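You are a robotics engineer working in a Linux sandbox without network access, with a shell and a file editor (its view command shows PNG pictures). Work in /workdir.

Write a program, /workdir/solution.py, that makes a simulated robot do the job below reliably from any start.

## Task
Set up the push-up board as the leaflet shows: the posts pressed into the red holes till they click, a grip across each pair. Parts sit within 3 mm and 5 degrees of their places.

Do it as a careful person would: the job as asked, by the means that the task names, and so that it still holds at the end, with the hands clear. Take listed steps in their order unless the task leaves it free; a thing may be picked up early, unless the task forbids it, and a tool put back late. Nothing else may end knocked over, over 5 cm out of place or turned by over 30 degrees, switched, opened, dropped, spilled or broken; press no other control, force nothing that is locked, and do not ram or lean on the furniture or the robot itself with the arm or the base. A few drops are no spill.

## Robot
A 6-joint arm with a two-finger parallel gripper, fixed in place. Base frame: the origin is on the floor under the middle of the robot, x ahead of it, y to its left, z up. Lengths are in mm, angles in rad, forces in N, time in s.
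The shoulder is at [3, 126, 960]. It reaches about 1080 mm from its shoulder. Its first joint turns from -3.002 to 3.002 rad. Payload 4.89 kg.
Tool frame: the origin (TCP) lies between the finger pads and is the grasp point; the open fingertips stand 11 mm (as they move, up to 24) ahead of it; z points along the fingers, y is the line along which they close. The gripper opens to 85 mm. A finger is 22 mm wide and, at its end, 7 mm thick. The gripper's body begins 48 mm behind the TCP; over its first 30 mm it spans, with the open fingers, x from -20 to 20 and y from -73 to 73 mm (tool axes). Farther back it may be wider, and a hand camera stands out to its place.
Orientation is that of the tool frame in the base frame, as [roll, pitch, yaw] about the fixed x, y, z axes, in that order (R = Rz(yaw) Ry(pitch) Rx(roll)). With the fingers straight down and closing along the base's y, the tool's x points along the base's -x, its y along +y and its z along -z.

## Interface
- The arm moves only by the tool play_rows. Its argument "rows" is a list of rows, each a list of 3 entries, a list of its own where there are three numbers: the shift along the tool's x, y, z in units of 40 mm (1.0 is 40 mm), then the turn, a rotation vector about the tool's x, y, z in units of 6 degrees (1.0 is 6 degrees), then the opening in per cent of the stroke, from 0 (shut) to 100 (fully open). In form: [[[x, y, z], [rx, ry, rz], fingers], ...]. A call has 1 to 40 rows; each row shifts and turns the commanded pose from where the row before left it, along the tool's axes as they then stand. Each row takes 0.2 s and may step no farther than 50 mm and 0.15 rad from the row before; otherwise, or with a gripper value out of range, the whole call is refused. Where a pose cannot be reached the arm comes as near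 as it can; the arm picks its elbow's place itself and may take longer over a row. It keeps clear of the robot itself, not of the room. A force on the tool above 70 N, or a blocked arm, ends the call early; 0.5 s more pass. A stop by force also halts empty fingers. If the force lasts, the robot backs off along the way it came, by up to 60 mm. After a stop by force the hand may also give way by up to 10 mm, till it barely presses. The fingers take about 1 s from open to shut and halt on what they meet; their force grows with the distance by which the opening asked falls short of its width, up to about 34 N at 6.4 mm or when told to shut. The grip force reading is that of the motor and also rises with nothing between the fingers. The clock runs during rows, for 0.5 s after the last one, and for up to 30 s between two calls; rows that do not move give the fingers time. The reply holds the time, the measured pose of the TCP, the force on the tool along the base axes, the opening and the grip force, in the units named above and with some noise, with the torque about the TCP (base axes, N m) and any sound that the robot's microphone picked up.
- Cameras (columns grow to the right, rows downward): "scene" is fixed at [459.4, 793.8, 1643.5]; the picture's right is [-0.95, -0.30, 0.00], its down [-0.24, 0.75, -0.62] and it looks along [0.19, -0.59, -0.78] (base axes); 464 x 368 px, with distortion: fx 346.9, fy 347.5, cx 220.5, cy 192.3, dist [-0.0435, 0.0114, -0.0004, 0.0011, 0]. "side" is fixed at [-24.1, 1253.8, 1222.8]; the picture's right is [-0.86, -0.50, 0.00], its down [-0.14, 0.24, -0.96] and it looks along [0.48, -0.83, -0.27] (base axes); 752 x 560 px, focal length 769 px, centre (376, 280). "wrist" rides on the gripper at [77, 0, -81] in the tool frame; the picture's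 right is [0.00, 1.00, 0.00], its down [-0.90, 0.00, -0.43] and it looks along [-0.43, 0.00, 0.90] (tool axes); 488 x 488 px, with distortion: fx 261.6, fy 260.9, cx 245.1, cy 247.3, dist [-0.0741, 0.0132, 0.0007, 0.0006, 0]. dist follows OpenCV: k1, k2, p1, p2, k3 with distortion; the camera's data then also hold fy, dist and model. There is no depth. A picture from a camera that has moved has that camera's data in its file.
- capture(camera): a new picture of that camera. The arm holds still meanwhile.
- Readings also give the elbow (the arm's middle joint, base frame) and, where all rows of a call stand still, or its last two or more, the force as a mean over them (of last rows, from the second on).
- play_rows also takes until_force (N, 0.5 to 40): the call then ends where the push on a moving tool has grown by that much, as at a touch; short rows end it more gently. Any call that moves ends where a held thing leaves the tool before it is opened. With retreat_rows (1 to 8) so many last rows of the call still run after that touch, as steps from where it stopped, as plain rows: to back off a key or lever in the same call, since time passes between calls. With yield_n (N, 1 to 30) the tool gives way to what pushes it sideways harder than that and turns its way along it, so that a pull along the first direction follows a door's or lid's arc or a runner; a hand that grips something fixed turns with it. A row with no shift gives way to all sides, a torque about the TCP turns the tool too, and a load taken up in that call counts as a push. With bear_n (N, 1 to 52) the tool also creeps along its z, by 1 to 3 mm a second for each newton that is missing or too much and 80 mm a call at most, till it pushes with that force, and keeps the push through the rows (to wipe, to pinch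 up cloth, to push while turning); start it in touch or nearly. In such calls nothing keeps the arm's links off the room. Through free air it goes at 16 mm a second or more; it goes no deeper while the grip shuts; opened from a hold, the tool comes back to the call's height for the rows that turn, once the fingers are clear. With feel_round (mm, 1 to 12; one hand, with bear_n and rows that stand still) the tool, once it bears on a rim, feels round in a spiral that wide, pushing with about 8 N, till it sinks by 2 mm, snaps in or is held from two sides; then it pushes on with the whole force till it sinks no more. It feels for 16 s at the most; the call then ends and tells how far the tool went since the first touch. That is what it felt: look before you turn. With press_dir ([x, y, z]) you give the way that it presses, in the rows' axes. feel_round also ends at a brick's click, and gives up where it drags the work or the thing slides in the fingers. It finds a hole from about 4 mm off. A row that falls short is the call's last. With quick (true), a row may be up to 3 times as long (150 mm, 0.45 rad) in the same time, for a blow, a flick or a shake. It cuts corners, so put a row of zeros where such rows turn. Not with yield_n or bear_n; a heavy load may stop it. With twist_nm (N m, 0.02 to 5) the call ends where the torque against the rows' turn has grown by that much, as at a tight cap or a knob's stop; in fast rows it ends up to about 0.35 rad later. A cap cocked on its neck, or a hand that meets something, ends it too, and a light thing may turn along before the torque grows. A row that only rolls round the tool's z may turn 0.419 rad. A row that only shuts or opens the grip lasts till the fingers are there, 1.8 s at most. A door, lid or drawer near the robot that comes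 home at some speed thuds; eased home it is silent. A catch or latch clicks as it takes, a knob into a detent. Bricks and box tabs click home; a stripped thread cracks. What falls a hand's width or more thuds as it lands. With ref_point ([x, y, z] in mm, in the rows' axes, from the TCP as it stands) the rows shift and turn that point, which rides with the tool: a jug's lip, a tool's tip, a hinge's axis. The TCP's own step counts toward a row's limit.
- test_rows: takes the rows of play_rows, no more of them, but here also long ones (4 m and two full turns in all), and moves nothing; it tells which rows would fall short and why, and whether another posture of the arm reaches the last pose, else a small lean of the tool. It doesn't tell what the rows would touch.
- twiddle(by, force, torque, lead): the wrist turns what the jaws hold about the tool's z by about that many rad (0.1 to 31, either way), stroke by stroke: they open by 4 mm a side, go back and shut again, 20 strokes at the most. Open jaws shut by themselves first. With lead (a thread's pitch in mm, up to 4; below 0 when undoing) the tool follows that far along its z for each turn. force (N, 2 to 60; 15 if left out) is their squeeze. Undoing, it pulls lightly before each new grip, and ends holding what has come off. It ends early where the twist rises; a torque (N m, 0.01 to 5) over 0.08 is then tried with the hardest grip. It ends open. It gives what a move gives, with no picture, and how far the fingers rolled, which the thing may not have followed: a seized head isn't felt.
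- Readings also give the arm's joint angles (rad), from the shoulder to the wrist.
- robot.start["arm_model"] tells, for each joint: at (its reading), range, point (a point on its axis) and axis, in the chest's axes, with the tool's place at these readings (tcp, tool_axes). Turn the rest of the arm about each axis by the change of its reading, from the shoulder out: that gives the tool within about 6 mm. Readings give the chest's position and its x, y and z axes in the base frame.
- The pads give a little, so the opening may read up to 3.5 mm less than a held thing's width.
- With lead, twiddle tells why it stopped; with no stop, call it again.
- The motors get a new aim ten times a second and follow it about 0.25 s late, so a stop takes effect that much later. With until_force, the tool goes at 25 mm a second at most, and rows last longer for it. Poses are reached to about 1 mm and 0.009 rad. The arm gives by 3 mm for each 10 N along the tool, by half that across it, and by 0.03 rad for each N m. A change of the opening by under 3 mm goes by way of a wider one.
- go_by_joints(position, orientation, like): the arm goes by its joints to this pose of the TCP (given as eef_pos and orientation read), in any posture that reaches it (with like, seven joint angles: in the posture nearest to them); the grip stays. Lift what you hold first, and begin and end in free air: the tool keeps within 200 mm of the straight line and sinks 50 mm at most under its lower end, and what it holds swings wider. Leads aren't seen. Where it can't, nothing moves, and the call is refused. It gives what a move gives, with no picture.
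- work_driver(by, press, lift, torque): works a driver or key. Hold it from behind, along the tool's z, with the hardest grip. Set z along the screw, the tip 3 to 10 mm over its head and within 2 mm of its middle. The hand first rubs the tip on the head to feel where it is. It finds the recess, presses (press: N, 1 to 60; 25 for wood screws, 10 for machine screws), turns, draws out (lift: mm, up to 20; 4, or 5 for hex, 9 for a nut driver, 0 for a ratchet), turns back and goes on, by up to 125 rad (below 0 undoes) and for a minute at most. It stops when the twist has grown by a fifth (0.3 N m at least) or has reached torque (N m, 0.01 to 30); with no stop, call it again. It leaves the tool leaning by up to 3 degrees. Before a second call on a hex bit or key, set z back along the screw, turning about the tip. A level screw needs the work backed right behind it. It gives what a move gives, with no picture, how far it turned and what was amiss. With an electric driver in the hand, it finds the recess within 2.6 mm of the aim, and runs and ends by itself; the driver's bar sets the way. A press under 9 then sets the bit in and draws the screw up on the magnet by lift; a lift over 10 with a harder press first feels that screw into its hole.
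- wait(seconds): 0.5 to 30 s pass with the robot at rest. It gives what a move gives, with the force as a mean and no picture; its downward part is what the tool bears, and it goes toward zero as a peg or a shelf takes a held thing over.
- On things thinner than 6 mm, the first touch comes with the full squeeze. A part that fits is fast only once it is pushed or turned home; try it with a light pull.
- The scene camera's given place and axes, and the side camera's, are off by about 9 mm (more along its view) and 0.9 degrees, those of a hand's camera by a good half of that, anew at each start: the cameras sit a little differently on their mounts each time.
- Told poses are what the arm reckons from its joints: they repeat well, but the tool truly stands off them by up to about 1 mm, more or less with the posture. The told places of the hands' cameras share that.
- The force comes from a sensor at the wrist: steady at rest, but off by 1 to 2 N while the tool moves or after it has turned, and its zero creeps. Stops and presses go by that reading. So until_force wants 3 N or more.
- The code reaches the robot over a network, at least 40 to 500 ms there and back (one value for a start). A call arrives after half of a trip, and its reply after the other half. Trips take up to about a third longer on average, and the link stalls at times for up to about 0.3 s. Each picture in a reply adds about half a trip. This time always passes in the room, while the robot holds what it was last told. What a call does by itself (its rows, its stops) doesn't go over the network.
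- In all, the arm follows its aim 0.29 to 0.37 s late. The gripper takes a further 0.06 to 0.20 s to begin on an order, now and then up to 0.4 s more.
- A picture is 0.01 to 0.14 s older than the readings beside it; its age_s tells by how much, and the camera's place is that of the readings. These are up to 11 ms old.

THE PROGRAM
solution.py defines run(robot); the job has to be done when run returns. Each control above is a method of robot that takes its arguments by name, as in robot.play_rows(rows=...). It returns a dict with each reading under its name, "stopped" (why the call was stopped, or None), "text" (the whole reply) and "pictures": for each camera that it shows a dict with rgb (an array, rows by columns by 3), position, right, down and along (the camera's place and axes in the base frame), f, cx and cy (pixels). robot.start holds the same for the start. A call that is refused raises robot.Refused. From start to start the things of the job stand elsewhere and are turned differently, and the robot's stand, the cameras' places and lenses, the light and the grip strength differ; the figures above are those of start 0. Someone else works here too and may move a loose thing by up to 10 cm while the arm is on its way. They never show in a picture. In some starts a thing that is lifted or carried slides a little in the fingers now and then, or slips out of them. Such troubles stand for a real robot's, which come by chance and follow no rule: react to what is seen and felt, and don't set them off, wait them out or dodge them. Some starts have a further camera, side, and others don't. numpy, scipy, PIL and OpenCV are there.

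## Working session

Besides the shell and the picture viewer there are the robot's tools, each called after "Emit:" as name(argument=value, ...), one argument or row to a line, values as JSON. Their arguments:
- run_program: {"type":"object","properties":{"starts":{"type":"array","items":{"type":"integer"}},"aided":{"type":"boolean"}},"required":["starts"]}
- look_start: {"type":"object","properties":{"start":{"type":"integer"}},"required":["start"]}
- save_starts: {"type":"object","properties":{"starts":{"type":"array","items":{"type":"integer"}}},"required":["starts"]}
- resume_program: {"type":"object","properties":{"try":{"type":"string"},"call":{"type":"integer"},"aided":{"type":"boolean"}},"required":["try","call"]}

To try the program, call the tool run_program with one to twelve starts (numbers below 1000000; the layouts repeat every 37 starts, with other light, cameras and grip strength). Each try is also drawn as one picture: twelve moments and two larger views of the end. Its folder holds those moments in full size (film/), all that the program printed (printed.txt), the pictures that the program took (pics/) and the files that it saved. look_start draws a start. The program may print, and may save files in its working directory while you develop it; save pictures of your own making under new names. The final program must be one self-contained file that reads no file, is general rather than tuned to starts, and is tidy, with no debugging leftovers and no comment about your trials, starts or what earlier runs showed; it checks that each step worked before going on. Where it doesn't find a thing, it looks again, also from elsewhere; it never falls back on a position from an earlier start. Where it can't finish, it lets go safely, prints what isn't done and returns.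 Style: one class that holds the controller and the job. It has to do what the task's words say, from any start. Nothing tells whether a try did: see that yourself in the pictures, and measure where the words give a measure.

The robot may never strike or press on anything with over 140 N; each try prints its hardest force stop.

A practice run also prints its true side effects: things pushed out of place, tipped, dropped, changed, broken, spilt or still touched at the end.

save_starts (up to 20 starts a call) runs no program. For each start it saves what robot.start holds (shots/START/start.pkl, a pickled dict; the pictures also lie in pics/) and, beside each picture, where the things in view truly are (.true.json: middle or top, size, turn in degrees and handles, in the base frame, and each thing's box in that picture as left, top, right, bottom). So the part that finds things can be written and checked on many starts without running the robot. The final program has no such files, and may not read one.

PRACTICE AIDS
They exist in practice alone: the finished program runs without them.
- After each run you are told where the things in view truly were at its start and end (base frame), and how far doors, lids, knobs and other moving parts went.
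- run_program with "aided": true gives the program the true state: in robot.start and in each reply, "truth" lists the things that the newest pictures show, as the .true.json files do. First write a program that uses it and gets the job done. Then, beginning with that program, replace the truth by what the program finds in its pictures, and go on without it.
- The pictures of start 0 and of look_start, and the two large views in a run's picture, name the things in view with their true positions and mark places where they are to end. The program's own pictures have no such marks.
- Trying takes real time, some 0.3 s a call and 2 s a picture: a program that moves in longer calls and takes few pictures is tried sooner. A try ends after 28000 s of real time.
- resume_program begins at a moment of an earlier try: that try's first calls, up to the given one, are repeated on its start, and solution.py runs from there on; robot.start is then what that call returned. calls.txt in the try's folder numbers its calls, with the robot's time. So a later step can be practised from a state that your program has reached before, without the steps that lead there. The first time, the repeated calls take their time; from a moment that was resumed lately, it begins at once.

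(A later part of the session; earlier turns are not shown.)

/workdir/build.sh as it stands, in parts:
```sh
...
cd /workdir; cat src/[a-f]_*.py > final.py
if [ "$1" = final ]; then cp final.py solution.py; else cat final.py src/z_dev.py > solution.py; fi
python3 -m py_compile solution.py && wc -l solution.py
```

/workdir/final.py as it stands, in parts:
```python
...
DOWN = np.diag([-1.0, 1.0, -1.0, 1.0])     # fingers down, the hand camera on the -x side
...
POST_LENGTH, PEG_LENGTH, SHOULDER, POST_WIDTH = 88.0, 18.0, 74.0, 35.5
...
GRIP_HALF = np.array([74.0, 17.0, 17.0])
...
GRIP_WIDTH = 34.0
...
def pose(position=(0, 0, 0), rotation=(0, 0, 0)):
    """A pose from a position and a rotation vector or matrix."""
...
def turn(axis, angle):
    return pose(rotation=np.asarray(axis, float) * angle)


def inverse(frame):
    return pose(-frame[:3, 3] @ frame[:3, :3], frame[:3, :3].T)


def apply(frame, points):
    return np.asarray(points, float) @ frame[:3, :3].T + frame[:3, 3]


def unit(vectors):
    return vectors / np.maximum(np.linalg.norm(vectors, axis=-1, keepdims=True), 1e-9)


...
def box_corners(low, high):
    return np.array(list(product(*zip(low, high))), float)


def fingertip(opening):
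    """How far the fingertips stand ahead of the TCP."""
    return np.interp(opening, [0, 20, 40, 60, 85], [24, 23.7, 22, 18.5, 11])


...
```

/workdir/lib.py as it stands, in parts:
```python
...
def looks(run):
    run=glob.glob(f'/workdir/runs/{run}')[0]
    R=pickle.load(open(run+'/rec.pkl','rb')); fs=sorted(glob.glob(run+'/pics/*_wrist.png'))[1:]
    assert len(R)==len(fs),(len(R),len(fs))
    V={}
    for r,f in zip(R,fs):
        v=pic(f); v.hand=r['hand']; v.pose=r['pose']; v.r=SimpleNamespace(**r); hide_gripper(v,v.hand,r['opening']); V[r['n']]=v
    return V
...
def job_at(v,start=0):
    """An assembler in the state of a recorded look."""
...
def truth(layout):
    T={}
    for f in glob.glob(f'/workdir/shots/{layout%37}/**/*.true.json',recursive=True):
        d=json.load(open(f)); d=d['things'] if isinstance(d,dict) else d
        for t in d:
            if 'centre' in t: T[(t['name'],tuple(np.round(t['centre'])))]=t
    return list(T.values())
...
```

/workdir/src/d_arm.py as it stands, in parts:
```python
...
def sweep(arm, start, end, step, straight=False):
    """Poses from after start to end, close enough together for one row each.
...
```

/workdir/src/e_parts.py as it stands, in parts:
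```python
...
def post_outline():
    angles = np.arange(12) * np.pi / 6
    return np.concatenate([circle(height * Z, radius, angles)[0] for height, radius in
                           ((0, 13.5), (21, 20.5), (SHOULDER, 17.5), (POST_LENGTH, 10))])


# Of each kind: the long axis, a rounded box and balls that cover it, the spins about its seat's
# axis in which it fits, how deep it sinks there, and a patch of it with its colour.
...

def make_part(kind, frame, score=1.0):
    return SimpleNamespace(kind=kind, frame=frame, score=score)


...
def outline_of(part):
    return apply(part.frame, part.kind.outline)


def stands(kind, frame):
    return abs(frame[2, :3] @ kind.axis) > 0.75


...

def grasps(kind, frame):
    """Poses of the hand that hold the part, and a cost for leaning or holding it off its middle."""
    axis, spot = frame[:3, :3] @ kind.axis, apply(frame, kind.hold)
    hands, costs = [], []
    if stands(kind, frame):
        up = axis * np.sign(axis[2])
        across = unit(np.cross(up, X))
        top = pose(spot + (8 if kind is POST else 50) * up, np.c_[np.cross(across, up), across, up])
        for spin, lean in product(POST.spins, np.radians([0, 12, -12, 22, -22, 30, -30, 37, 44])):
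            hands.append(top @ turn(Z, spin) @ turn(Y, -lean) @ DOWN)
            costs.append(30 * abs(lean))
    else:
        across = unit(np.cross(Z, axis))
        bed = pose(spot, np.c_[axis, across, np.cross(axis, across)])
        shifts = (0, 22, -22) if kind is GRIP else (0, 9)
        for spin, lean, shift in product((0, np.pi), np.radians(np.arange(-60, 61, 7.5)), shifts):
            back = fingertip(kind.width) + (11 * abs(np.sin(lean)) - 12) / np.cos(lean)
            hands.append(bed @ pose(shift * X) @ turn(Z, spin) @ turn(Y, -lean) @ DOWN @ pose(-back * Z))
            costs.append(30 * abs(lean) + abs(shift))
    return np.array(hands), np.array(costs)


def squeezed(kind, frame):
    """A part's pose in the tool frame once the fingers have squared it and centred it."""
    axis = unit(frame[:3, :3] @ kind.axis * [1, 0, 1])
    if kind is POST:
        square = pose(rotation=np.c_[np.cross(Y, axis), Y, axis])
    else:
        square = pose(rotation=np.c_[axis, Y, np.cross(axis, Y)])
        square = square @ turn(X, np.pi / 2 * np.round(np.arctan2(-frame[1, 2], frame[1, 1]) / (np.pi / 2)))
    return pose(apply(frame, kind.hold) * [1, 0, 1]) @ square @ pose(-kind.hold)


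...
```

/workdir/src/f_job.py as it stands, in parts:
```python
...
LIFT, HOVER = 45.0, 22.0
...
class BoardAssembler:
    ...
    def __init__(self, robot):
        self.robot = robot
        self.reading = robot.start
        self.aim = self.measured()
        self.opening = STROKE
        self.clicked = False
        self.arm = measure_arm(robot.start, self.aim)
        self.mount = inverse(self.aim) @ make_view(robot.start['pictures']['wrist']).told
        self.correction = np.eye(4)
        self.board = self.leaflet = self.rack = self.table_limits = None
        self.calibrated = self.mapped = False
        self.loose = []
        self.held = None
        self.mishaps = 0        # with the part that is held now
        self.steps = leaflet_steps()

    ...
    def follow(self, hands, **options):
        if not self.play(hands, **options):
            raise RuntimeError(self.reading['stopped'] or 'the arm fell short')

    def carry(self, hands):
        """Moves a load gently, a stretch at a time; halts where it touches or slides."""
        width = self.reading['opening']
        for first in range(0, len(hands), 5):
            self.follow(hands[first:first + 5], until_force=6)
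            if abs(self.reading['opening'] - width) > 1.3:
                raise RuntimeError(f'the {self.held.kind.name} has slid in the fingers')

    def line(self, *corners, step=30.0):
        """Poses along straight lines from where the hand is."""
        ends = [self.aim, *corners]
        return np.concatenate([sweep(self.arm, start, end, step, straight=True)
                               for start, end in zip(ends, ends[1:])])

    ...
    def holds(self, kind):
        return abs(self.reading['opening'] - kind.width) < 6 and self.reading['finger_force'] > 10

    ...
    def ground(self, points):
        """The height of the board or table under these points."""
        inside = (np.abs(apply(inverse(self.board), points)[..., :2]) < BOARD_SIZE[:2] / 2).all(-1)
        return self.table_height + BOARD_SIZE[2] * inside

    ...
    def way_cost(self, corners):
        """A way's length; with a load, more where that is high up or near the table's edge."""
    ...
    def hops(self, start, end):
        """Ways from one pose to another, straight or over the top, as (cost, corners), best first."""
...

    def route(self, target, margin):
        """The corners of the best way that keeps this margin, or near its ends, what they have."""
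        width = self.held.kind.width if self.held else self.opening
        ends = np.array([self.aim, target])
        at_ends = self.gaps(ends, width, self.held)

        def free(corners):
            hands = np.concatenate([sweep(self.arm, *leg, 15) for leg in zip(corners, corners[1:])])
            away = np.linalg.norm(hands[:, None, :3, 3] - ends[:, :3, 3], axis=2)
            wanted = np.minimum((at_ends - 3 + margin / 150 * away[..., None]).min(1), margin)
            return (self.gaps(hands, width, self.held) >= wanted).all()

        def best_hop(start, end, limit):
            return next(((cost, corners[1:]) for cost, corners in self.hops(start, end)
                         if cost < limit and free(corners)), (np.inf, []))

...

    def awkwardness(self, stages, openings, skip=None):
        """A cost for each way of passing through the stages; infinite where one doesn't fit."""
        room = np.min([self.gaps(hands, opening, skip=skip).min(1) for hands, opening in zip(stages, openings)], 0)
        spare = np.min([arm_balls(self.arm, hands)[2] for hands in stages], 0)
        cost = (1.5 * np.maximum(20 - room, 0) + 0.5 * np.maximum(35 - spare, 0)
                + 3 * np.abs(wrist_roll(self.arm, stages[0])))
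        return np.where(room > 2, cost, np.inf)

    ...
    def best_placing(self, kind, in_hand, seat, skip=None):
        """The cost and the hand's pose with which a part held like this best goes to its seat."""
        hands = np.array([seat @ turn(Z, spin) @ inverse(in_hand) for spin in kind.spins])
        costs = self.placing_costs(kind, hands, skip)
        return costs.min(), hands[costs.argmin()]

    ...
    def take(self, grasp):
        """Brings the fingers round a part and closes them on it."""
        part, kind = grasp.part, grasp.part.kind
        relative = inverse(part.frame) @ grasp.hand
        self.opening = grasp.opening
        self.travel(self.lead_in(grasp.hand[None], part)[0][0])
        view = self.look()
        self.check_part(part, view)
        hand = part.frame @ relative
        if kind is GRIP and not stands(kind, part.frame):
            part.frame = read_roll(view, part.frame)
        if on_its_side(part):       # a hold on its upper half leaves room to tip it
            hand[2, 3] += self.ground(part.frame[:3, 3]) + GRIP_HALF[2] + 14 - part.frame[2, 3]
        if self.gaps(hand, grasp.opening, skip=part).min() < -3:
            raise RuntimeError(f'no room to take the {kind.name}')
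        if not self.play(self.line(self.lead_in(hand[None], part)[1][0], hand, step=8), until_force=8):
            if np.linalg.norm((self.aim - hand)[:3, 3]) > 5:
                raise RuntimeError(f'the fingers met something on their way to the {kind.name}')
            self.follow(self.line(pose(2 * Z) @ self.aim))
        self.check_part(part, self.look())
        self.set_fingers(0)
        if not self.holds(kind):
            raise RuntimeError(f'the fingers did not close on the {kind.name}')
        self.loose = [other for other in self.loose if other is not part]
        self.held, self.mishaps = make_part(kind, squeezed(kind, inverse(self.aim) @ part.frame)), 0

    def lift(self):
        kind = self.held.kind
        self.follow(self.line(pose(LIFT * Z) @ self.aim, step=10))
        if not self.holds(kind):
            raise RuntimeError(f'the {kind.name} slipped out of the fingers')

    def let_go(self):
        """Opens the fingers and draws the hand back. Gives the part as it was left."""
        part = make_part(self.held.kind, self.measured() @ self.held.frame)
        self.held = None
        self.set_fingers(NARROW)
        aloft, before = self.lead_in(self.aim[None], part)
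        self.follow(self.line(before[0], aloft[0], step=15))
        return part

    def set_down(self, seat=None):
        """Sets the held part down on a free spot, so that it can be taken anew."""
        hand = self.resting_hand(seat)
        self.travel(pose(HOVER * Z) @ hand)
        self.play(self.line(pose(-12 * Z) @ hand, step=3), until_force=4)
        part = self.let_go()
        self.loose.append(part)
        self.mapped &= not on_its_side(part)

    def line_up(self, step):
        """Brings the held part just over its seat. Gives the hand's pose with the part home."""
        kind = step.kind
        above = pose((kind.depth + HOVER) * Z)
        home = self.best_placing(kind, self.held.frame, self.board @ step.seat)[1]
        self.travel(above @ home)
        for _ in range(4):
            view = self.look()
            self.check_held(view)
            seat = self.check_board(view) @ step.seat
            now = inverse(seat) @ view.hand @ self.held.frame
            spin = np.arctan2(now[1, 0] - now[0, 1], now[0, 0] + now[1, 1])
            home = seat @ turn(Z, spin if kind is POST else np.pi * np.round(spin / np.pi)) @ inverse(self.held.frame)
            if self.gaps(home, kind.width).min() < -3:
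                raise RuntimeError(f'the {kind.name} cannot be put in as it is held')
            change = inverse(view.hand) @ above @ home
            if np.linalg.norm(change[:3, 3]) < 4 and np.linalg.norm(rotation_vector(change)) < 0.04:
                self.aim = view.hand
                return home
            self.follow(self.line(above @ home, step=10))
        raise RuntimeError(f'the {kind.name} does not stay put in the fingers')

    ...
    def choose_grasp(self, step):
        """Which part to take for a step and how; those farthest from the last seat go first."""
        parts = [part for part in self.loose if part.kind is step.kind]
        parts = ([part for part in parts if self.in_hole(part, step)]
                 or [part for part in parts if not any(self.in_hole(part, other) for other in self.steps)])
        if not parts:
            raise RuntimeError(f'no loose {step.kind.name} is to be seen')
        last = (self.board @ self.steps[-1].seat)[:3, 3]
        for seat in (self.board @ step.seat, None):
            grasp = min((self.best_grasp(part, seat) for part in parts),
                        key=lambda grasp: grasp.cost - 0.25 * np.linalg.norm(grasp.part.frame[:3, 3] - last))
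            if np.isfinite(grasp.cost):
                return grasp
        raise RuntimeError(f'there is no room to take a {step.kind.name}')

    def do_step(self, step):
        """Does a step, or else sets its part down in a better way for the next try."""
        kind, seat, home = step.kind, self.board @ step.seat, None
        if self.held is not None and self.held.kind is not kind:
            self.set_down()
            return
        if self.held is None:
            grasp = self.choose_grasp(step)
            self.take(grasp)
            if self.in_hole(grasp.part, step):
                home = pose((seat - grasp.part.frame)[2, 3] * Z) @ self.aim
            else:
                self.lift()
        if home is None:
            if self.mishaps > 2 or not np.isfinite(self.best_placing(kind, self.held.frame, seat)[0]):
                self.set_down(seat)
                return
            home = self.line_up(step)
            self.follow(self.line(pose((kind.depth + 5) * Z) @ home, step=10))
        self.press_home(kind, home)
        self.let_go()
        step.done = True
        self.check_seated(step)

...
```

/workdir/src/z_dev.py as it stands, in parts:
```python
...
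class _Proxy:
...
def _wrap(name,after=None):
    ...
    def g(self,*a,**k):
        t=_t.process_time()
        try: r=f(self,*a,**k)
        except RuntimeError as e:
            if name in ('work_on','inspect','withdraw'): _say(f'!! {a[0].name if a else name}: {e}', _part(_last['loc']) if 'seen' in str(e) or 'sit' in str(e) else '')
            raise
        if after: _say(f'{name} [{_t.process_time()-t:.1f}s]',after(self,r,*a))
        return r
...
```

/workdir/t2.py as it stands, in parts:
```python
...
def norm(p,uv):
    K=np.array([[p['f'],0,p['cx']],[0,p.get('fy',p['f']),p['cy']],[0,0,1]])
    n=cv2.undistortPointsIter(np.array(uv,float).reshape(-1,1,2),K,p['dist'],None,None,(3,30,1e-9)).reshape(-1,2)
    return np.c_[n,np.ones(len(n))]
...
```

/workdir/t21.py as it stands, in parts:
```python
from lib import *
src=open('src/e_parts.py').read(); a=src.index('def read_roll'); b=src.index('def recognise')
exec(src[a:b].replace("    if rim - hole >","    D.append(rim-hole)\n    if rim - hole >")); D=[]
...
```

```bash
cd /workdir && python3 - <<'EOF'
def sub(f,a,b,n=1):
    s=open(f).read(); assert s.count(a)==n,(f,a,s.count(a)); open(f,'w').write(s.replace(a,b))
def between(f,a,b,new):
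    s=open(f).read(); i=s.index(a); j=s.index(b,i); open(f,'w').write(s[:i]+new+s[j:])
V,A,P,J='src/c_vision.py','src/d_arm.py','src/e_parts.py','src/f_job.py'
between(P,'def grasps(','def squeezed(','''def grasps(kind, frame):
    """Poses of the hand that hold the part, and a cost for leaning or for a less secure hold."""
    axis, spot = frame[:3, :3] @ kind.axis, apply(frame, kind.hold)
    hands, costs = [], []
    if stands(kind, frame):
        up = axis * np.sign(axis[2])
        across = unit(np.cross(up, X))
        centre = pose(spot, np.c_[np.cross(across, up), across, up])
        leans = np.radians([0, 12, -12, 22, -22, 30, -30, 37, 44, 51])
        for spin, lean, (height, cost) in product(POST.spins, leans, kind.standing_holds):
            hands.append(centre @ pose(height * Z, spin * Z) @ turn(Y, -lean) @ DOWN)
            costs.append(30 * abs(lean) + cost)
    else:
        across = unit(np.cross(Z, axis))
        bed = pose(spot, np.c_[axis, across, np.cross(axis, across)])
        leans = np.radians(np.arange(-60, 61, 7.5))
        for spin, lean, (shift, depth, cost) in product((0, np.pi), leans, kind.lying_holds):
            back = fingertip(kind.width) + (11 * abs(np.sin(lean)) - depth) / np.cos(lean)
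            hands.append(bed @ pose(shift * X, spin * Z) @ turn(Y, -lean) @ DOWN @ pose(-back * Z))
            costs.append(30 * abs(lean) + cost)
    return np.array(hands), np.array(costs)


''')
between(P,'# Of each kind:','def make_part','''# Of each kind: the long axis; a rounded box and balls that cover it; the spins about its seat's
# axis in which it fits and how deep it sinks there; a patch of it with its colour; the scores of a
# likely and of a sure find; and its holds with their costs, as (shift up, cost) where it stands
# and as (shift along it, fingertips' depth under its axis, cost) where it lies.
POST = SimpleNamespace(
    name='post', edges=post_edges, axis=Z, middle=POST_LENGTH / 2 * Z, hold=52 * Z,
    width=POST_WIDTH, outline=post_outline(), half=25 * Z, rounding=19.0,
    balls=np.array([(0, 0, 11, 13), (0, 0, 24, 19), (0, 0, 42, 18), (0, 0, 62, 18), (0, 0, 79, 10)]),
    spins=np.arange(24) * np.pi / 12, depth=PEG_LENGTH,
    colour='grey', patch=box_corners((-7, -7, 34), (7, 7, 66)), likely=0.36, sure=0.45,
    standing_holds=[(0, 0), (8, 12), (20, 45)], lying_holds=[(0, 12, 0), (9, 12, 9), (0, 4, 50)])
GRIP = SimpleNamespace(
    name='grip', edges=grip_edges, axis=X, middle=np.zeros(3), hold=np.zeros(3),
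    width=GRIP_WIDTH, outline=box_corners(-GRIP_HALF - 1, GRIP_HALF + 1), half=GRIP_HALF, rounding=0.0,
    balls=np.array([(x, 0, 0, 21) for x in np.linspace(-60, 60, 7)]),
    spins=np.array([0, np.pi]), depth=POST_LENGTH - SHOULDER,
    colour='red', patch=box_corners((-15, -5, -5), (15, 5, 5)), likely=0.42, sure=0.6,
    standing_holds=[(50, 0)],
    lying_holds=[(shift, depth, abs(shift) + cost) for shift in (0, 22, -22, 58, -58)
                 for depth, cost in ((12, 0), (0, 50), (-8.5, 100))])


''')
between(J,'    def carry(self, hands):','    def line(self','')
sub(J,'''    def route(self, target, margin):''','''    def route(self, start, target, margin):''')
between(J,"        ends = np.array([self.aim, target])\n","        at_ends","        ends = np.array([start, target])\n")
between(J,"        def best_hop(start, end, limit):","    def awkwardness",'''        def best_hop(one, other, limit):
            return next(((cost, corners[1:]) for cost, corners in self.hops(one, other)
                         if cost < limit and free(corners)), (np.inf, []))

        least, best = best_hop(start, target, np.inf)
        direct = sweep(self.arm, start, target, 20)
        aside = unit(np.cross(Z, (target - start)[:3, 3]))
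        vias = [pose(detour * aside) @ direct[int(share * (len(direct) - 1))] for share, detour
                in product((0.15, 0.3, 0.45, 0.6, 0.8), (0, 40, -40, 85, -85, 130, -130, 190, -190))]
        if self.held:
            vias = [pose((ends[:, 2, 3].min() - via[2, 3]) * Z) @ via for via in vias]
        for via in sorted(vias, key=lambda via: self.way_cost([start, via, target])):
            if self.way_cost([start, via, target]) < 0.9 * least and free([via, via]):
                cost, first = best_hop(start, via, least)
                more, second = best_hop(via, target, least - cost)
                if cost + more < 0.9 * least:
                    least, best = cost + more, first + second
        return best

    def legs(self, start, target, margin, step):
        """The poses along each leg of a free way."""
        corners = self.route(start, target, margin) or self.route(start, target, margin / 3)
        if not corners:
            raise RuntimeError('no free way for the arm')
        return [sweep(self.arm, *leg, step) for leg in zip([start, *corners], corners)]

    def lowered(self, hands, margin):
        """The way with the load as close over the table or board as there is room for."""
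        drops = np.arange(0, 130, 3.0)
        tried = np.array([pose(-drop * Z) for drop in drops]) @ hands[:, None]
        gaps = self.gaps(tried, self.held.kind.width, self.held).reshape(len(hands), len(drops), -1)
        fits = (gaps >= np.minimum(gaps[:, :1], margin)).all(2)
        fits[-1, 1:] = False
        floors = hands[:, 2, 3] - drops[np.cumprod(fits, 1).sum(1) - 1]
        run = np.r_[0, np.linalg.norm(np.diff(hands[:, :2, 3], axis=0), axis=1).cumsum()]
        low = hands.copy()
        low[:, 2, 3] = np.minimum((floors - 1.5 * np.abs(run[:, None] - run)).max(1), hands[:, 2, 3])
        return low

    def travel(self, target):
        """Goes to the target with room on all sides."""
        legs = self.legs(self.aim, target, 35, 40)
        self.follow(np.concatenate([np.r_[leg, leg[-1:]] for leg in legs])[:-1])

    def carry(self, target):
        """Takes the load there low and gently, a stretch at a time; halts where it touches or slides."""
        bottom = apply(self.aim, outline_of(self.held))[:, 2].min()
        start = pose(max(self.table_height + LIFT - bottom, 0) * Z) @ self.aim
        way = self.lowered(np.concatenate([start[None], *self.legs(start, target, 22, 10)]), 22)
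        rise = self.line(way[0], step=10)
        for stretch in np.split(np.r_[rise, way[1:]], range(len(rise), len(rise) + len(way) - 1, 8)):
            self.follow(stretch, until_force=6)
            if not self.holds(self.held.kind):
                raise RuntimeError(f'the {self.held.kind.name} slipped out of the fingers')
            if abs(self.reading['opening'] - self.held_width) > 0.9:
                raise RuntimeError(f'the {self.held.kind.name} has slid in the fingers')

''')
between(J,"    def lift(self):","    def let_go","")
sub(J,"        self.travel(pose(HOVER * Z) @ hand)","        self.carry(pose(HOVER * Z) @ hand)")
sub(J,"        self.travel(above @ home)","        self.carry(above @ home)")
sub(J,"""            else:
                self.lift()
""","")
sub(J,"""        self.held, self.mishaps = make_part(kind, squeezed(kind, inverse(self.aim) @ part.frame)), 0
""","""        self.held = make_part(kind, squeezed(kind, inverse(self.aim) @ part.frame))
        self.held_width, self.mishaps = self.reading['opening'], 0
""")
sub(J,"""        self.held = None
        self.mishaps = 0 ""","""        self.held = None
        self.held_width = 0.0   # the opening when the held part was last seen
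        self.mishaps = 0 """)
sub(J,"""            hand[2, 3] += self.ground(part.frame[:3, 3]) + GRIP_HALF[2] + 14 - part.frame[2, 3]
""","""            tips = apply(hand, fingertip(kind.width) * Z)[2]
            hand[2, 3] += max(self.ground(part.frame[:3, 3]) + GRIP_HALF[2] + 2 - tips, 0)
""")
EOF
./build.sh; cat > t25.py <<'EOF'
from lib import *
for run,k in (('015_start1',117),('015_start17',78)):
    V=looks(run); v=V[k]; J=job_at(v,int(run.split('start')[1]))
    st=J.steps[-1] if k==117 else J.steps[-2]
    t=time.time(); g=J.choose_grasp(st); print(g.cost,g.opening,g.hand.round(2),(inverse(g.hand)@g.part.frame)[:3,3],time.time()-t)
V=looks('015_start6'); v=V[97]; J=job_at(v,6)
p=min(J.loose,key=lambda p:np.linalg.norm(p.frame[:3,3]-v.hand[:3,3])); J.loose.remove(p); J.held=make_part(POST,squeezed(POST,inverse(v.hand)@p.frame))
tg=pose(40*Z)@J.best_placing(POST,J.held.frame,J.board@J.steps[3].seat)[1]
t=time.time(); s=pose(45*Z)@J.aim; w=J.lowered(np.concatenate([s[None],*J.legs(s,tg,22,10)]),22); print(time.time()-t)
print([tuple(apply(h@J.held.frame,[0,0,0]).round().astype(int).tolist()) for h in w[::2]])
EOF
python3 t25.py
```

```text
1587 solution.py
190.67445623406493 56.0 [[ -0.97   0.18   0.14 769.99]
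 [  0.18   0.98  -0.03 -38.17]
 [ -0.14   0.    -0.99 790.26]
 [  0.     0.     0.     1.  ]] [-57.50380196   0.          40.10204279] 0.5695490837097168
138.64968011286877 44.0 [[ -0.71   0.     0.7  966.77]
 [ -0.01   1.    -0.01 441.48]
 [ -0.7   -0.01  -0.71 811.67]
 [  0.     0.     0.     1.  ]] [50.01540267  0.         51.79246562] 0.7445628643035889
0.2477281093597412
[(432, 432, 748), (445, 418, 748), (458, 404, 751), (471, 389, 772), (484, 375, 775), (498, 361, 775), (511, 346, 775), (524, 332, 775), (537, 318, 775), (550, 304, 775), (564, 289, 775), (577, 275, 775), (590, 261, 775), (603, 246, 775), (605, 227, 775), (607, 208, 776), (609, 189, 776), (611, 169, 776), (614, 150, 776), (616, 131, 776), (618, 112, 776), (620, 92, 777), (622, 73, 777), (624, 54, 777), (626, 35, 774), (628, 15, 774), (630, -4, 774), (632, -23, 775), (634, -42, 787)]
```

```bash
cd /workdir && sed -n 1,32p t11.py | cut -c1-220; python3 -c "
from lib import *
for L in (1,17,30): print([(t['name'],np.round(t['centre']).tolist(),t.get('size'),t.get('turn',t.get('yaw'))) for t in truth(L) if 'post' not in t['name'] and 'grip' not in t['name']])
print(truth(1)[0])"
```

```text
from lib import *
s=pickle.load(open('shots/0/start.pkl','rb'))
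A=BoardAssembler(SimpleNamespace(start=s)); print(A.arm, arm_balls(A.arm,A.aim[None])[0][0,[12,20]])
print(leaflet_sheet())
L,V,T=load('runs/006_start8')
for r,v in zip(L,V):
    if 'joints' in r: print(r['joints'][6], wrist_roll(A.arm,v.hand[None]), r['joints'][3], arm_balls(A.arm,v.hand[None])[2])
# all layouts: can each part be planned?
for i in range(37):
    T={}
    for f in glob.glob(f'shots/{i}/pics/*.true.json'):
        for t in json.load(open(f))['things']: T[(t['name'],str(t.get('centre')))]=t
    T=list(T.values()); bd=[t for t in T if t['name']=='push-up board']; lf=[t for t in T if t['name']=='leaflet']
    if not bd: continue
    bx,by=bd[0]['centre'][:2]; A.board=pose((bx,by,764)); A.table_limits=(bx-195,by-640,by+400); A.rack=(pose((bx-10,by+338,756)),np.array([131,25]))
    A.leaflet=pose((*lf[0]['centre'][:2],740),np.radians(lf[0]['yaw']+90)*Z)@pose(-96.5*X) if lf else None
    A.loose=[]
    for t in T:
        if t['name']=='handle post': A.loose.append(SimpleNamespace(kind=POST,frame=pose(np.array(t['centre'])-44*Z) if not t['tilt'] else pose((*t['centre'][:2],0))@lying_post(np.radians({712:14,797:-24,728:24}[t['centr
        if t['name']=='handle grip': A.loose.append(SimpleNamespace(kind=GRIP,frame=pose(t['centre'],np.radians(t['yaw'])*Z)))
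    o=''; t0=time.time()
    for p in A.loose:
        c,h=A.best_grasp(p,A.board@A.steps[0 if p.kind is POST else 2].seat)
        o+=f" {p.kind.name[0]}:{c:.0f}"+(f"/{np.degrees(np.arccos(-h[2,2].clip(-1,1))):.0f}°" if h is not None else '')
    print(i,o,round(time.time()-t0,1))
[('push-up board', [630.0, 250.0, 752.0], [560.0, 190.0, 24.0], -90.0), ('leaflet', [895.0, 192.0, 873.0], [420.0, 193.0, 265.0], -95.0), ('light switch rocker', [650.0, -386.0, 1143.0], None, None)]
[('light switch rocker', [750.0, -386.0, 1143.0], None, None)]
[('push-up board', [680.0, 200.0, 752.0], [560.0, 190.0, 24.0], -90.0)]
{'name': 'handle grip', 'centre': [611.0, -130.0, 757.0], 'size': [148.0, 34.0, 34.0], 'yaw': 24.0, 'tilt': 0, 'foot_top_z': [740.0, 774.0], 'box': [257, 147, 301, 161]}
```

```bash
cd /workdir && python3 - <<'EOF'
def sub(f,a,b,n=1):
    s=open(f).read(); assert s.count(a)==n,(f,a,s.count(a)); open(f,'w').write(s.replace(a,b))
J='src/f_job.py'
sub(J,"""        if not parts:
            raise""","""        if not parts:
            step.tries += 3     # a few searches are enough
            raise""")
sub('src/z_dev.py',"""        except RuntimeError as e:
""","""        except RuntimeError as e:
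            e=str(e).split(';')[0].replace('the force on the tool changed by as much as was asked','FORCE')
""")
EOF
./build.sh
```

```text
1589 solution.py
```

Emit:
run_program(
  starts=[6,9,18,1,15,24,25,27,28,29,30,31],
  aided=true,
)

```text
start 6: the program ran to its end; ended at 293 s after 124 calls; force stops 0; side effects: none; picture: runs/016_start6/film.png
truly, at the start (base frame, mm): handle grip middle [481.0, -183.0, 757.0], turned 139.0 degrees; handle grip middle [737.0, -194.0, 757.0], turned -78.0 degrees; handle post middle [442.0, 208.0, 784.0], turned 52.0 degrees; handle post middle [418.0, 524.0, 784.0], turned -102.0 degrees; handle post middle [432.0, 431.0, 784.0], turned -61.0 degrees; handle post middle [730.0, 449.0, 784.0], turned -141.0 degrees; push-up board middle [580.0, 200.0, 752.0], turned -90.0 degrees
truly, at the end (base frame, mm): handle grip middle [580.0, -44.0, 836.0], turned 180.0 degrees; handle grip middle [579.0, 442.0, 836.0], turned 0.0 degrees; handle post middle [524.0, -43.0, 790.0], turned 20.0 degrees; handle post middle [634.0, 443.0, 790.0], turned -117.0 degrees; handle post middle [634.0, -43.0, 790.0], turned -109.0 degrees; handle post middle [524.0, 443.0, 790.0], turned -140.0 degrees; push-up board middle [579.0, 200.0, 752.0], turned -90.0 degrees
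truly, parts that move: light switch rocker turns from -7 (shut) to 7 (open) degrees: 7 at the start, 7 to 7 on the way, 7 at the end
the board is set up

start 9: the program ran to its end; ended at 534 s after 221 calls; force stops 0; side effects: none; picture: runs/016_start9/film.png
truly, at the start (base frame, mm): handle grip middle [615.0, -204.0, 757.0], turned 72.0 degrees; handle grip middle [825.0, -111.0, 757.0], turned -170.0 degrees; handle post middle [466.0, 541.0, 784.0], turned -127.0 degrees; handle post middle [478.0, 451.0, 784.0], turned 101.0 degrees; handle post middle [791.0, 477.0, 784.0], turned -23.0 degrees; handle post middle [654.0, 581.0, 784.0], turned 147.0 degrees
truly, at the end (base frame, mm): handle grip middle [631.0, 436.0, 836.0], turned 180.0 degrees; handle grip middle [630.0, -50.0, 836.0], turned 180.0 degrees; handle post middle [576.0, 437.0, 790.0], turned -142.0 degrees; handle post middle [685.0, -50.0, 790.0], turned 55.0 degrees; handle post middle [575.0, -49.0, 790.0], turned 66.0 degrees; handle post middle [686.0, 436.0, 790.0], turned 147.0 degrees; push-up board middle [631.0, 193.0, 752.0], turned -90.0 degrees; leaflet middle [895.0, 151.0, 873.0], turned -88.0 degrees
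truly, parts that move: light switch rocker turns from -7 (shut) to 7 (open) degrees: 7 at the start, 7 to 7 on the way, 7 at the end
far right post: the post has slid in the fingers
far right post: the post stopped 6 mm short of its seat
far right post: the board is not where it was seen
far right post: stopped in row 6: the held thing left the tool; the commanded pose is now the measured one
right grip: the fingers met something on their way to the grip
the board is set up

start 18: the program ran to its end; ended at 307 s after 128 calls; force stops 0; side effects: none; picture: runs/016_start18/film.png
truly, at the start (base frame, mm): handle grip middle [667.0, -206.0, 757.0], turned 14.0 degrees; handle grip middle [727.0, -306.0, 757.0], turned -164.0 degrees; handle post middle [575.0, 483.0, 784.0], turned -141.0 degrees; handle post middle [586.0, 347.0, 784.0], turned 45.0 degrees; handle post middle [749.0, 524.0, 784.0], turned -14.0 degrees; handle post middle [864.0, 493.0, 784.0], turned -103.0 degrees; light switch rocker middle [750.0, -486.0, 1143.0], turned to 7.0 degrees (shut -7.0, open 7.0)
truly, at the end (base frame, mm): handle grip middle [728.0, -93.0, 836.0], turned 0.0 degrees; handle grip middle [729.0, 393.0, 836.0], turned 180.0 degrees; handle post middle [674.0, 393.0, 790.0], turned -156.0 degrees; handle post middle [674.0, -93.0, 790.0], turned 16.0 degrees; handle post middle [784.0, 393.0, 790.0], turned -29.0 degrees; handle post middle [784.0, -93.0, 790.0], turned -137.0 degrees; push-up board middle [729.0, 150.0, 752.0], turned -90.0 degrees; leaflet middle [998.0, 118.0, 873.0], turned -92.0 degrees
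truly, parts that move: light switch rocker turns from -7 (shut) to 7 (open) degrees: 7 at the start, 7 to 7 on the way, 7 at the end
the board is set up

start 1: the program ran to its end; ended at 303 s after 131 calls; force stops 0; side effects: none; picture: runs/016_start1/film.png
truly, at the start (base frame, mm): handle grip middle [611.0, -130.0, 757.0], turned 24.0 degrees; handle grip middle [781.0, -83.0, 757.0], turned -2.0 degrees; handle post middle [490.0, 507.0, 784.0], turned -80.0 degrees; handle post middle [585.0, 588.0, 789.0], turned -90.0 degrees; handle post middle [920.0, 556.0, 784.0], turned 152.0 degrees; handle post middle [814.0, 456.0, 784.0], turned 51.0 degrees; push-up board middle [630.0, 250.0, 752.0], turned -90.0 degrees; leaflet middle [895.0, 192.0, 873.0], turned -95.0 degrees; light switch rocker middle [650.0, -386.0, 1143.0], turned to 7.0 degrees (shut -7.0, open 7.0)
truly, at the end (base frame, mm): handle grip middle [630.0, 7.0, 836.0], turned 0.0 degrees; handle grip middle [630.0, 492.0, 836.0], turned 0.0 degrees; handle post middle [574.0, 493.0, 790.0], turned -93.0 degrees; handle post middle [684.0, 493.0, 790.0], turned -104.0 degrees; handle post middle [574.0, 7.0, 790.0], turned 92.0 degrees; handle post middle [684.0, 7.0, 790.0], turned -46.0 degrees; push-up board middle [629.0, 250.0, 752.0], turned -90.0 degrees
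truly, parts that move: light switch rocker turns from -7 (shut) to 7 (open) degrees: 7 at the start, 7 to 7 on the way, 7 at the end
near left post: the post has slid in the fingers
the board is set up

start 15: the program ran to its end; ended at 339 s after 150 calls; force stops 0; side effects: none; picture: runs/016_start15/film.png
truly, at the start (base frame, mm): handle grip middle [747.0, -224.0, 757.0], turned 152.0 degrees; handle grip middle [465.0, -221.0, 757.0], turned 71.0 degrees; handle post middle [426.0, 410.0, 784.0], turned 83.0 degrees; handle post middle [424.0, 333.0, 784.0], turned -23.0 degrees; handle post middle [729.0, 415.0, 784.0], turned -8.0 degrees; handle post middle [629.0, 535.0, 784.0], turned 114.0 degrees; push-up board middle [580.0, 150.0, 752.0], turned -90.0 degrees; leaflet middle [818.0, 129.0, 873.0], turned -92.0 degrees
truly, at the end (base frame, mm): handle grip middle [579.0, 392.0, 836.0], turned -180.0 degrees; handle grip middle [578.0, -94.0, 836.0], turned 180.0 degrees; handle post middle [633.0, -93.0, 790.0], turned 22.0 degrees; handle post middle [523.0, -93.0, 790.0], turned -87.0 degrees; handle post middle [524.0, 393.0, 790.0], turned 7.0 degrees; handle post middle [634.0, 393.0, 790.0], turned 114.0 degrees; push-up board middle [579.0, 150.0, 752.0], turned -90.0 degrees; leaflet middle [818.0, 129.0, 873.0], turned -92.0 degrees
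truly, parts that move: light switch rocker turns from -7 (shut) to 7 (open) degrees: 7 at the start, 7 to 7 on the way, 7 at the end
near right post: the post has slid in the fingers
right grip: the grip stopped 14 mm short of its seat
the board is set up

start 24: the program ran to its end; ended at 569 s after 152 calls; force stops 0; side effects: none; picture: runs/016_start24/film.png
truly, at the start (base frame, mm): handle grip middle [603.0, -347.0, 757.0], turned 107.0 degrees; handle grip middle [607.0, -197.0, 757.0], turned -11.0 degrees; handle post middle [426.0, 272.0, 784.0], turned 150.0 degrees; handle post middle [727.0, 410.0, 784.0], turned 96.0 degrees; handle post middle [558.0, 526.0, 784.0], turned -6.0 degrees; handle post middle [816.0, 497.0, 784.0], turned -141.0 degrees
truly, at the end (base frame, mm): handle grip middle [603.0, -347.0, 757.0], turned 107.0 degrees; handle grip middle [607.0, -197.0, 757.0], turned -11.0 degrees; handle post middle [426.0, 272.0, 784.0], turned 150.0 degrees; handle post middle [727.0, 410.0, 784.0], turned 96.0 degrees; handle post middle [635.0, 393.0, 790.0], turned -6.0 degrees; handle post middle [677.0, 475.0, 802.0], turned -134.0 degrees; push-up board middle [580.0, 150.0, 752.0], turned -90.0 degrees; leaflet middle [839.0, 140.0, 873.0], turned -94.0 degrees
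truly, parts that move: light switch rocker turns from -7 (shut) to 7 (open) degrees: 7 at the start, 7 to 7 on the way, 7 at the end
s much as was asked; the commanded pose now lies on the row's line, as far along as the tool got
far right post: stopped in row 3: the force on the tool changed by as much as was asked; the commanded pose now lies on the row's line, as far along as the tool got
far right post: stopped in row 3: the force on the tool changed by as much as was asked; the commanded pose now lies on the row's line, as far along as the tool got
near right post: stopped in row 3: the force on the tool changed by as much as was asked; the commanded pose now lies on the row's line, as far along as the tool got
near right post: stopped in row 3: the force on the tool changed by as much as was asked; the commanded pose now lies on the row's line, as far along as the tool got
near right post: stopped in row 3: the force on the tool changed by as much as was asked; the commanded pose now lies on the row's line, as far along as the tool got
near right post: stopped in row 3: the force on the tool changed by as much as was asked; the commanded pose now lies on the row's line, as far along as the tool got
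near right post: stopped in row 3: the force on the tool changed by as much as was asked; the commanded pose now lies on the row's line, as far along as the tool got
near right post: stopped in row 3: the force on the tool changed by as much as was asked; the commanded pose now lies on the row's line, as far along as the tool got
near right post: stopped in row 3: the force on the tool changed by as much as was asked; the commanded pose now lies on the row's line, as far along as the tool got
near right post: stopped in row 3: the force on the tool changed by as much as was asked; the commanded pose now lies on the row's line, as far along as the tool got
near right post: stopped in row 3: the force on the tool changed by as much as was asked; the commanded pose now lies on the row's line, as far along as the tool got
near right post: stopped in row 3: the force on the tool changed by as much as was asked; the commanded pose now lies on the row's line, as far along as the tool got
near right post: stopped in row 3: the force on the tool changed by as much as was asked; the commanded pose now lies on the row's line, as far along as the tool got
near right post: stopped in row 3: the force on the tool changed by as much as was asked; the commanded pose now lies on the row's line, as far along as the tool got
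not done: near left post, left grip, far right post, near right post, right grip

start 25: the program ran to its end; ended at 316 s after 129 calls; force stops 0; side effects: none; picture: runs/016_start25/film.png
truly, at the start (base frame, mm): handle grip middle [836.0, -265.0, 757.0], turned -142.0 degrees; handle grip middle [866.0, -111.0, 757.0], turned -173.0 degrees; handle post middle [533.0, 297.0, 784.0], turned 96.0 degrees; handle post middle [844.0, 475.0, 784.0], turned -125.0 degrees; handle post middle [538.0, 385.0, 784.0], turned 80.0 degrees; handle post middle [749.0, 579.0, 784.0], turned 163.0 degrees; light switch rocker middle [700.0, -436.0, 1143.0], turned to 7.0 degrees (shut -7.0, open 7.0)
truly, at the end (base frame, mm): handle grip middle [680.0, 443.0, 836.0], turned 180.0 degrees; handle grip middle [680.0, -43.0, 836.0], turned -179.0 degrees; handle post middle [625.0, -43.0, 790.0], turned 66.0 degrees; handle post middle [625.0, 443.0, 790.0], turned -155.0 degrees; handle post middle [735.0, -43.0, 790.0], turned 36.0 degrees; handle post middle [735.0, 443.0, 790.0], turned 163.0 degrees; push-up board middle [680.0, 200.0, 752.0], turned -90.0 degrees; leaflet middle [938.0, 192.0, 873.0], turned -91.0 degrees
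truly, parts that move: light switch rocker turns from -7 (shut) to 7 (open) degrees: 7 at the start, 7 to 7 on the way, 7 at the end
left grip: stopped in row 5: the force on the tool changed by as much as was asked; the commanded pose now lies on the row's line, as far along as the tool got
the board is set up

start 27: the program ran to its end; ended at 299 s after 124 calls; force stops 0; side effects: none; picture: runs/016_start27/film.png
truly, at the start (base frame, mm): handle grip middle [491.0, -245.0, 757.0], turned 136.0 degrees; handle grip middle [798.0, -168.0, 757.0], turned 80.0 degrees; handle post middle [413.0, 379.0, 784.0], turned 10.0 degrees; handle post middle [695.0, 525.0, 784.0], turned -97.0 degrees; handle post middle [762.0, 414.0, 784.0], turned -119.0 degrees; handle post middle [436.0, 298.0, 784.0], turned -179.0 degrees; push-up board middle [580.0, 150.0, 752.0], turned -90.0 degrees; leaflet middle [853.0, 159.0, 873.0], turned -89.0 degrees
truly, at the end (base frame, mm): handle grip middle [580.0, -92.0, 836.0], turned 180.0 degrees; handle grip middle [580.0, 393.0, 836.0], turned 0.0 degrees; handle post middle [635.0, -93.0, 790.0], turned -80.0 degrees; handle post middle [635.0, 393.0, 790.0], turned -96.0 degrees; handle post middle [525.0, 393.0, 790.0], turned -44.0 degrees; handle post middle [525.0, -93.0, 790.0], turned 137.0 degrees; push-up board middle [580.0, 150.0, 752.0], turned -90.0 degrees; leaflet middle [853.0, 159.0, 873.0], turned -89.0 degrees
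truly, parts that move: light switch rocker turns from -7 (shut) to 7 (open) degrees: 7 at the start, 7 to 7 on the way, 7 at the end
the board is set up

start 28: the program ran to its end; ended at 366 s after 131 calls; force stops 0; side effects: none; picture: runs/016_start28/film.png
truly, at the start (base frame, mm): handle grip middle [544.0, -267.0, 757.0], turned 126.0 degrees; handle grip middle [707.0, -193.0, 757.0], turned -88.0 degrees; handle post middle [438.0, 555.0, 784.0], turned -166.0 degrees; handle post middle [830.0, 467.0, 784.0], turned -101.0 degrees; handle post middle [484.0, 348.0, 784.0], turned -76.0 degrees; handle post middle [796.0, 529.0, 784.0], turned -86.0 degrees; light switch rocker middle [650.0, -436.0, 1143.0], turned to 7.0 degrees (shut -7.0, open 7.0); leaflet middle [872.0, 114.0, 873.0], turned -95.0 degrees; push-up board middle [630.0, 200.0, 752.0], turned -90.0 degrees
truly, at the end (base frame, mm): handle grip middle [628.0, 443.0, 836.0], turned 180.0 degrees; handle grip middle [628.0, -43.0, 836.0], turned 0.0 degrees; handle post middle [684.0, 443.0, 790.0], turned 178.0 degrees; handle post middle [684.0, -43.0, 790.0], turned -143.0 degrees; handle post middle [574.0, -43.0, 790.0], turned -121.0 degrees; handle post middle [574.0, 443.0, 790.0], turned -26.0 degrees; push-up board middle [629.0, 200.0, 752.0], turned -90.0 degrees; leaflet middle [872.0, 114.0, 873.0], turned -95.0 degrees
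truly, parts that move: light switch rocker turns from -7 (shut) to 7 (open) degrees: 7 at the start, 7 to 7 on the way, 7 at the end
far left post: the post has slid in the fingers
the board is set up

start 29: the program ran to its end; ended at 286 s after 124 calls; force stops 0; side effects: none; picture: runs/016_start29/film.png
truly, at the start (base frame, mm): handle grip middle [491.0, -252.0, 757.0], turned -89.0 degrees; handle grip middle [611.0, -168.0, 757.0], turned -80.0 degrees; handle post middle [612.0, 632.0, 784.0], turned 81.0 degrees; handle post middle [430.0, 421.0, 784.0], turned 97.0 degrees; handle post middle [437.0, 502.0, 784.0], turned 131.0 degrees; handle post middle [806.0, 522.0, 784.0], turned -130.0 degrees; push-up board middle [580.0, 250.0, 752.0], turned -90.0 degrees
truly, at the end (base frame, mm): handle grip middle [580.0, 493.0, 836.0], turned 0.0 degrees; handle grip middle [579.0, 7.0, 836.0], turned 0.0 degrees; handle post middle [634.0, 493.0, 790.0], turned 66.0 degrees; handle post middle [523.0, 7.0, 790.0], turned 52.0 degrees; handle post middle [524.0, 493.0, 790.0], turned 116.0 degrees; handle post middle [633.0, 7.0, 790.0], turned -175.0 degrees; push-up board middle [579.0, 250.0, 752.0], turned -90.0 degrees; leaflet middle [822.0, 209.0, 873.0], turned -93.0 degrees
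truly, parts that move: light switch rocker turns from -7 (shut) to 7 (open) degrees: 7 at the start, 7 to 7 on the way, 7 at the end
the board is set up

start 30: the program ran to its end; ended at 317 s after 132 calls; force stops 0; side effects: none; picture: runs/016_start30/film.png
truly, at the start (base frame, mm): handle grip middle [572.0, -188.0, 757.0], turned 127.0 degrees; handle grip middle [690.0, -204.0, 757.0], turned 111.0 degrees; handle post middle [486.0, 501.0, 784.0], turned -24.0 degrees; handle post middle [523.0, 371.0, 784.0], turned 165.0 degrees; handle post middle [644.0, 581.0, 784.0], turned -25.0 degrees; handle post middle [909.0, 526.0, 784.0], turned -157.0 degrees; push-up board middle [680.0, 200.0, 752.0], turned -90.0 degrees
truly, at the end (base frame, mm): handle grip middle [680.0, 443.0, 836.0], turned 180.0 degrees; handle grip middle [680.0, -42.0, 836.0], turned 180.0 degrees; handle post middle [624.0, 443.0, 790.0], turned -39.0 degrees; handle post middle [624.0, -43.0, 790.0], turned 120.0 degrees; handle post middle [734.0, 443.0, 790.0], turned -25.0 degrees; handle post middle [734.0, -43.0, 790.0], turned -171.0 degrees; push-up board middle [679.0, 200.0, 752.0], turned -90.0 degrees; leaflet middle [939.0, 232.0, 873.0], turned -89.0 degrees
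truly, parts that move: light switch rocker turns from -7 (shut) to 7 (open) degrees: 7 at the start, 7 to 7 on the way, 7 at the end
left grip: the grip stopped 15 mm short of its seat
the board is set up

start 31: the program ran to its end; ended at 352 s after 133 calls; force stops 0; side effects: none; picture: runs/016_start31/film.png
truly, at the start (base frame, mm): handle grip middle [674.0, -160.0, 757.0], turned -157.0 degrees; handle grip middle [838.0, -196.0, 757.0], turned 50.0 degrees; handle post middle [590.0, 356.0, 784.0], turned 43.0 degrees; handle post middle [685.0, 538.0, 789.0], turned -90.0 degrees; handle post middle [568.0, 429.0, 784.0], turned -28.0 degrees; handle post middle [868.0, 550.0, 784.0], turned 110.0 degrees; push-up board middle [730.0, 200.0, 752.0], turned -90.0 degrees
truly, at the end (base frame, mm): handle grip middle [728.0, -43.0, 836.0], turned 180.0 degrees; handle grip middle [729.0, 443.0, 836.0], turned 0.0 degrees; handle post middle [674.0, -43.0, 790.0], turned 14.0 degrees; handle post middle [784.0, 443.0, 790.0], turned -106.0 degrees; handle post middle [674.0, 443.0, 790.0], turned -58.0 degrees; handle post middle [784.0, -43.0, 790.0], turned 80.0 degrees; push-up board middle [729.0, 200.0, 752.0], turned -90.0 degrees; leaflet middle [977.0, 130.0, 873.0], turned -88.0 degrees
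the board is set up
```

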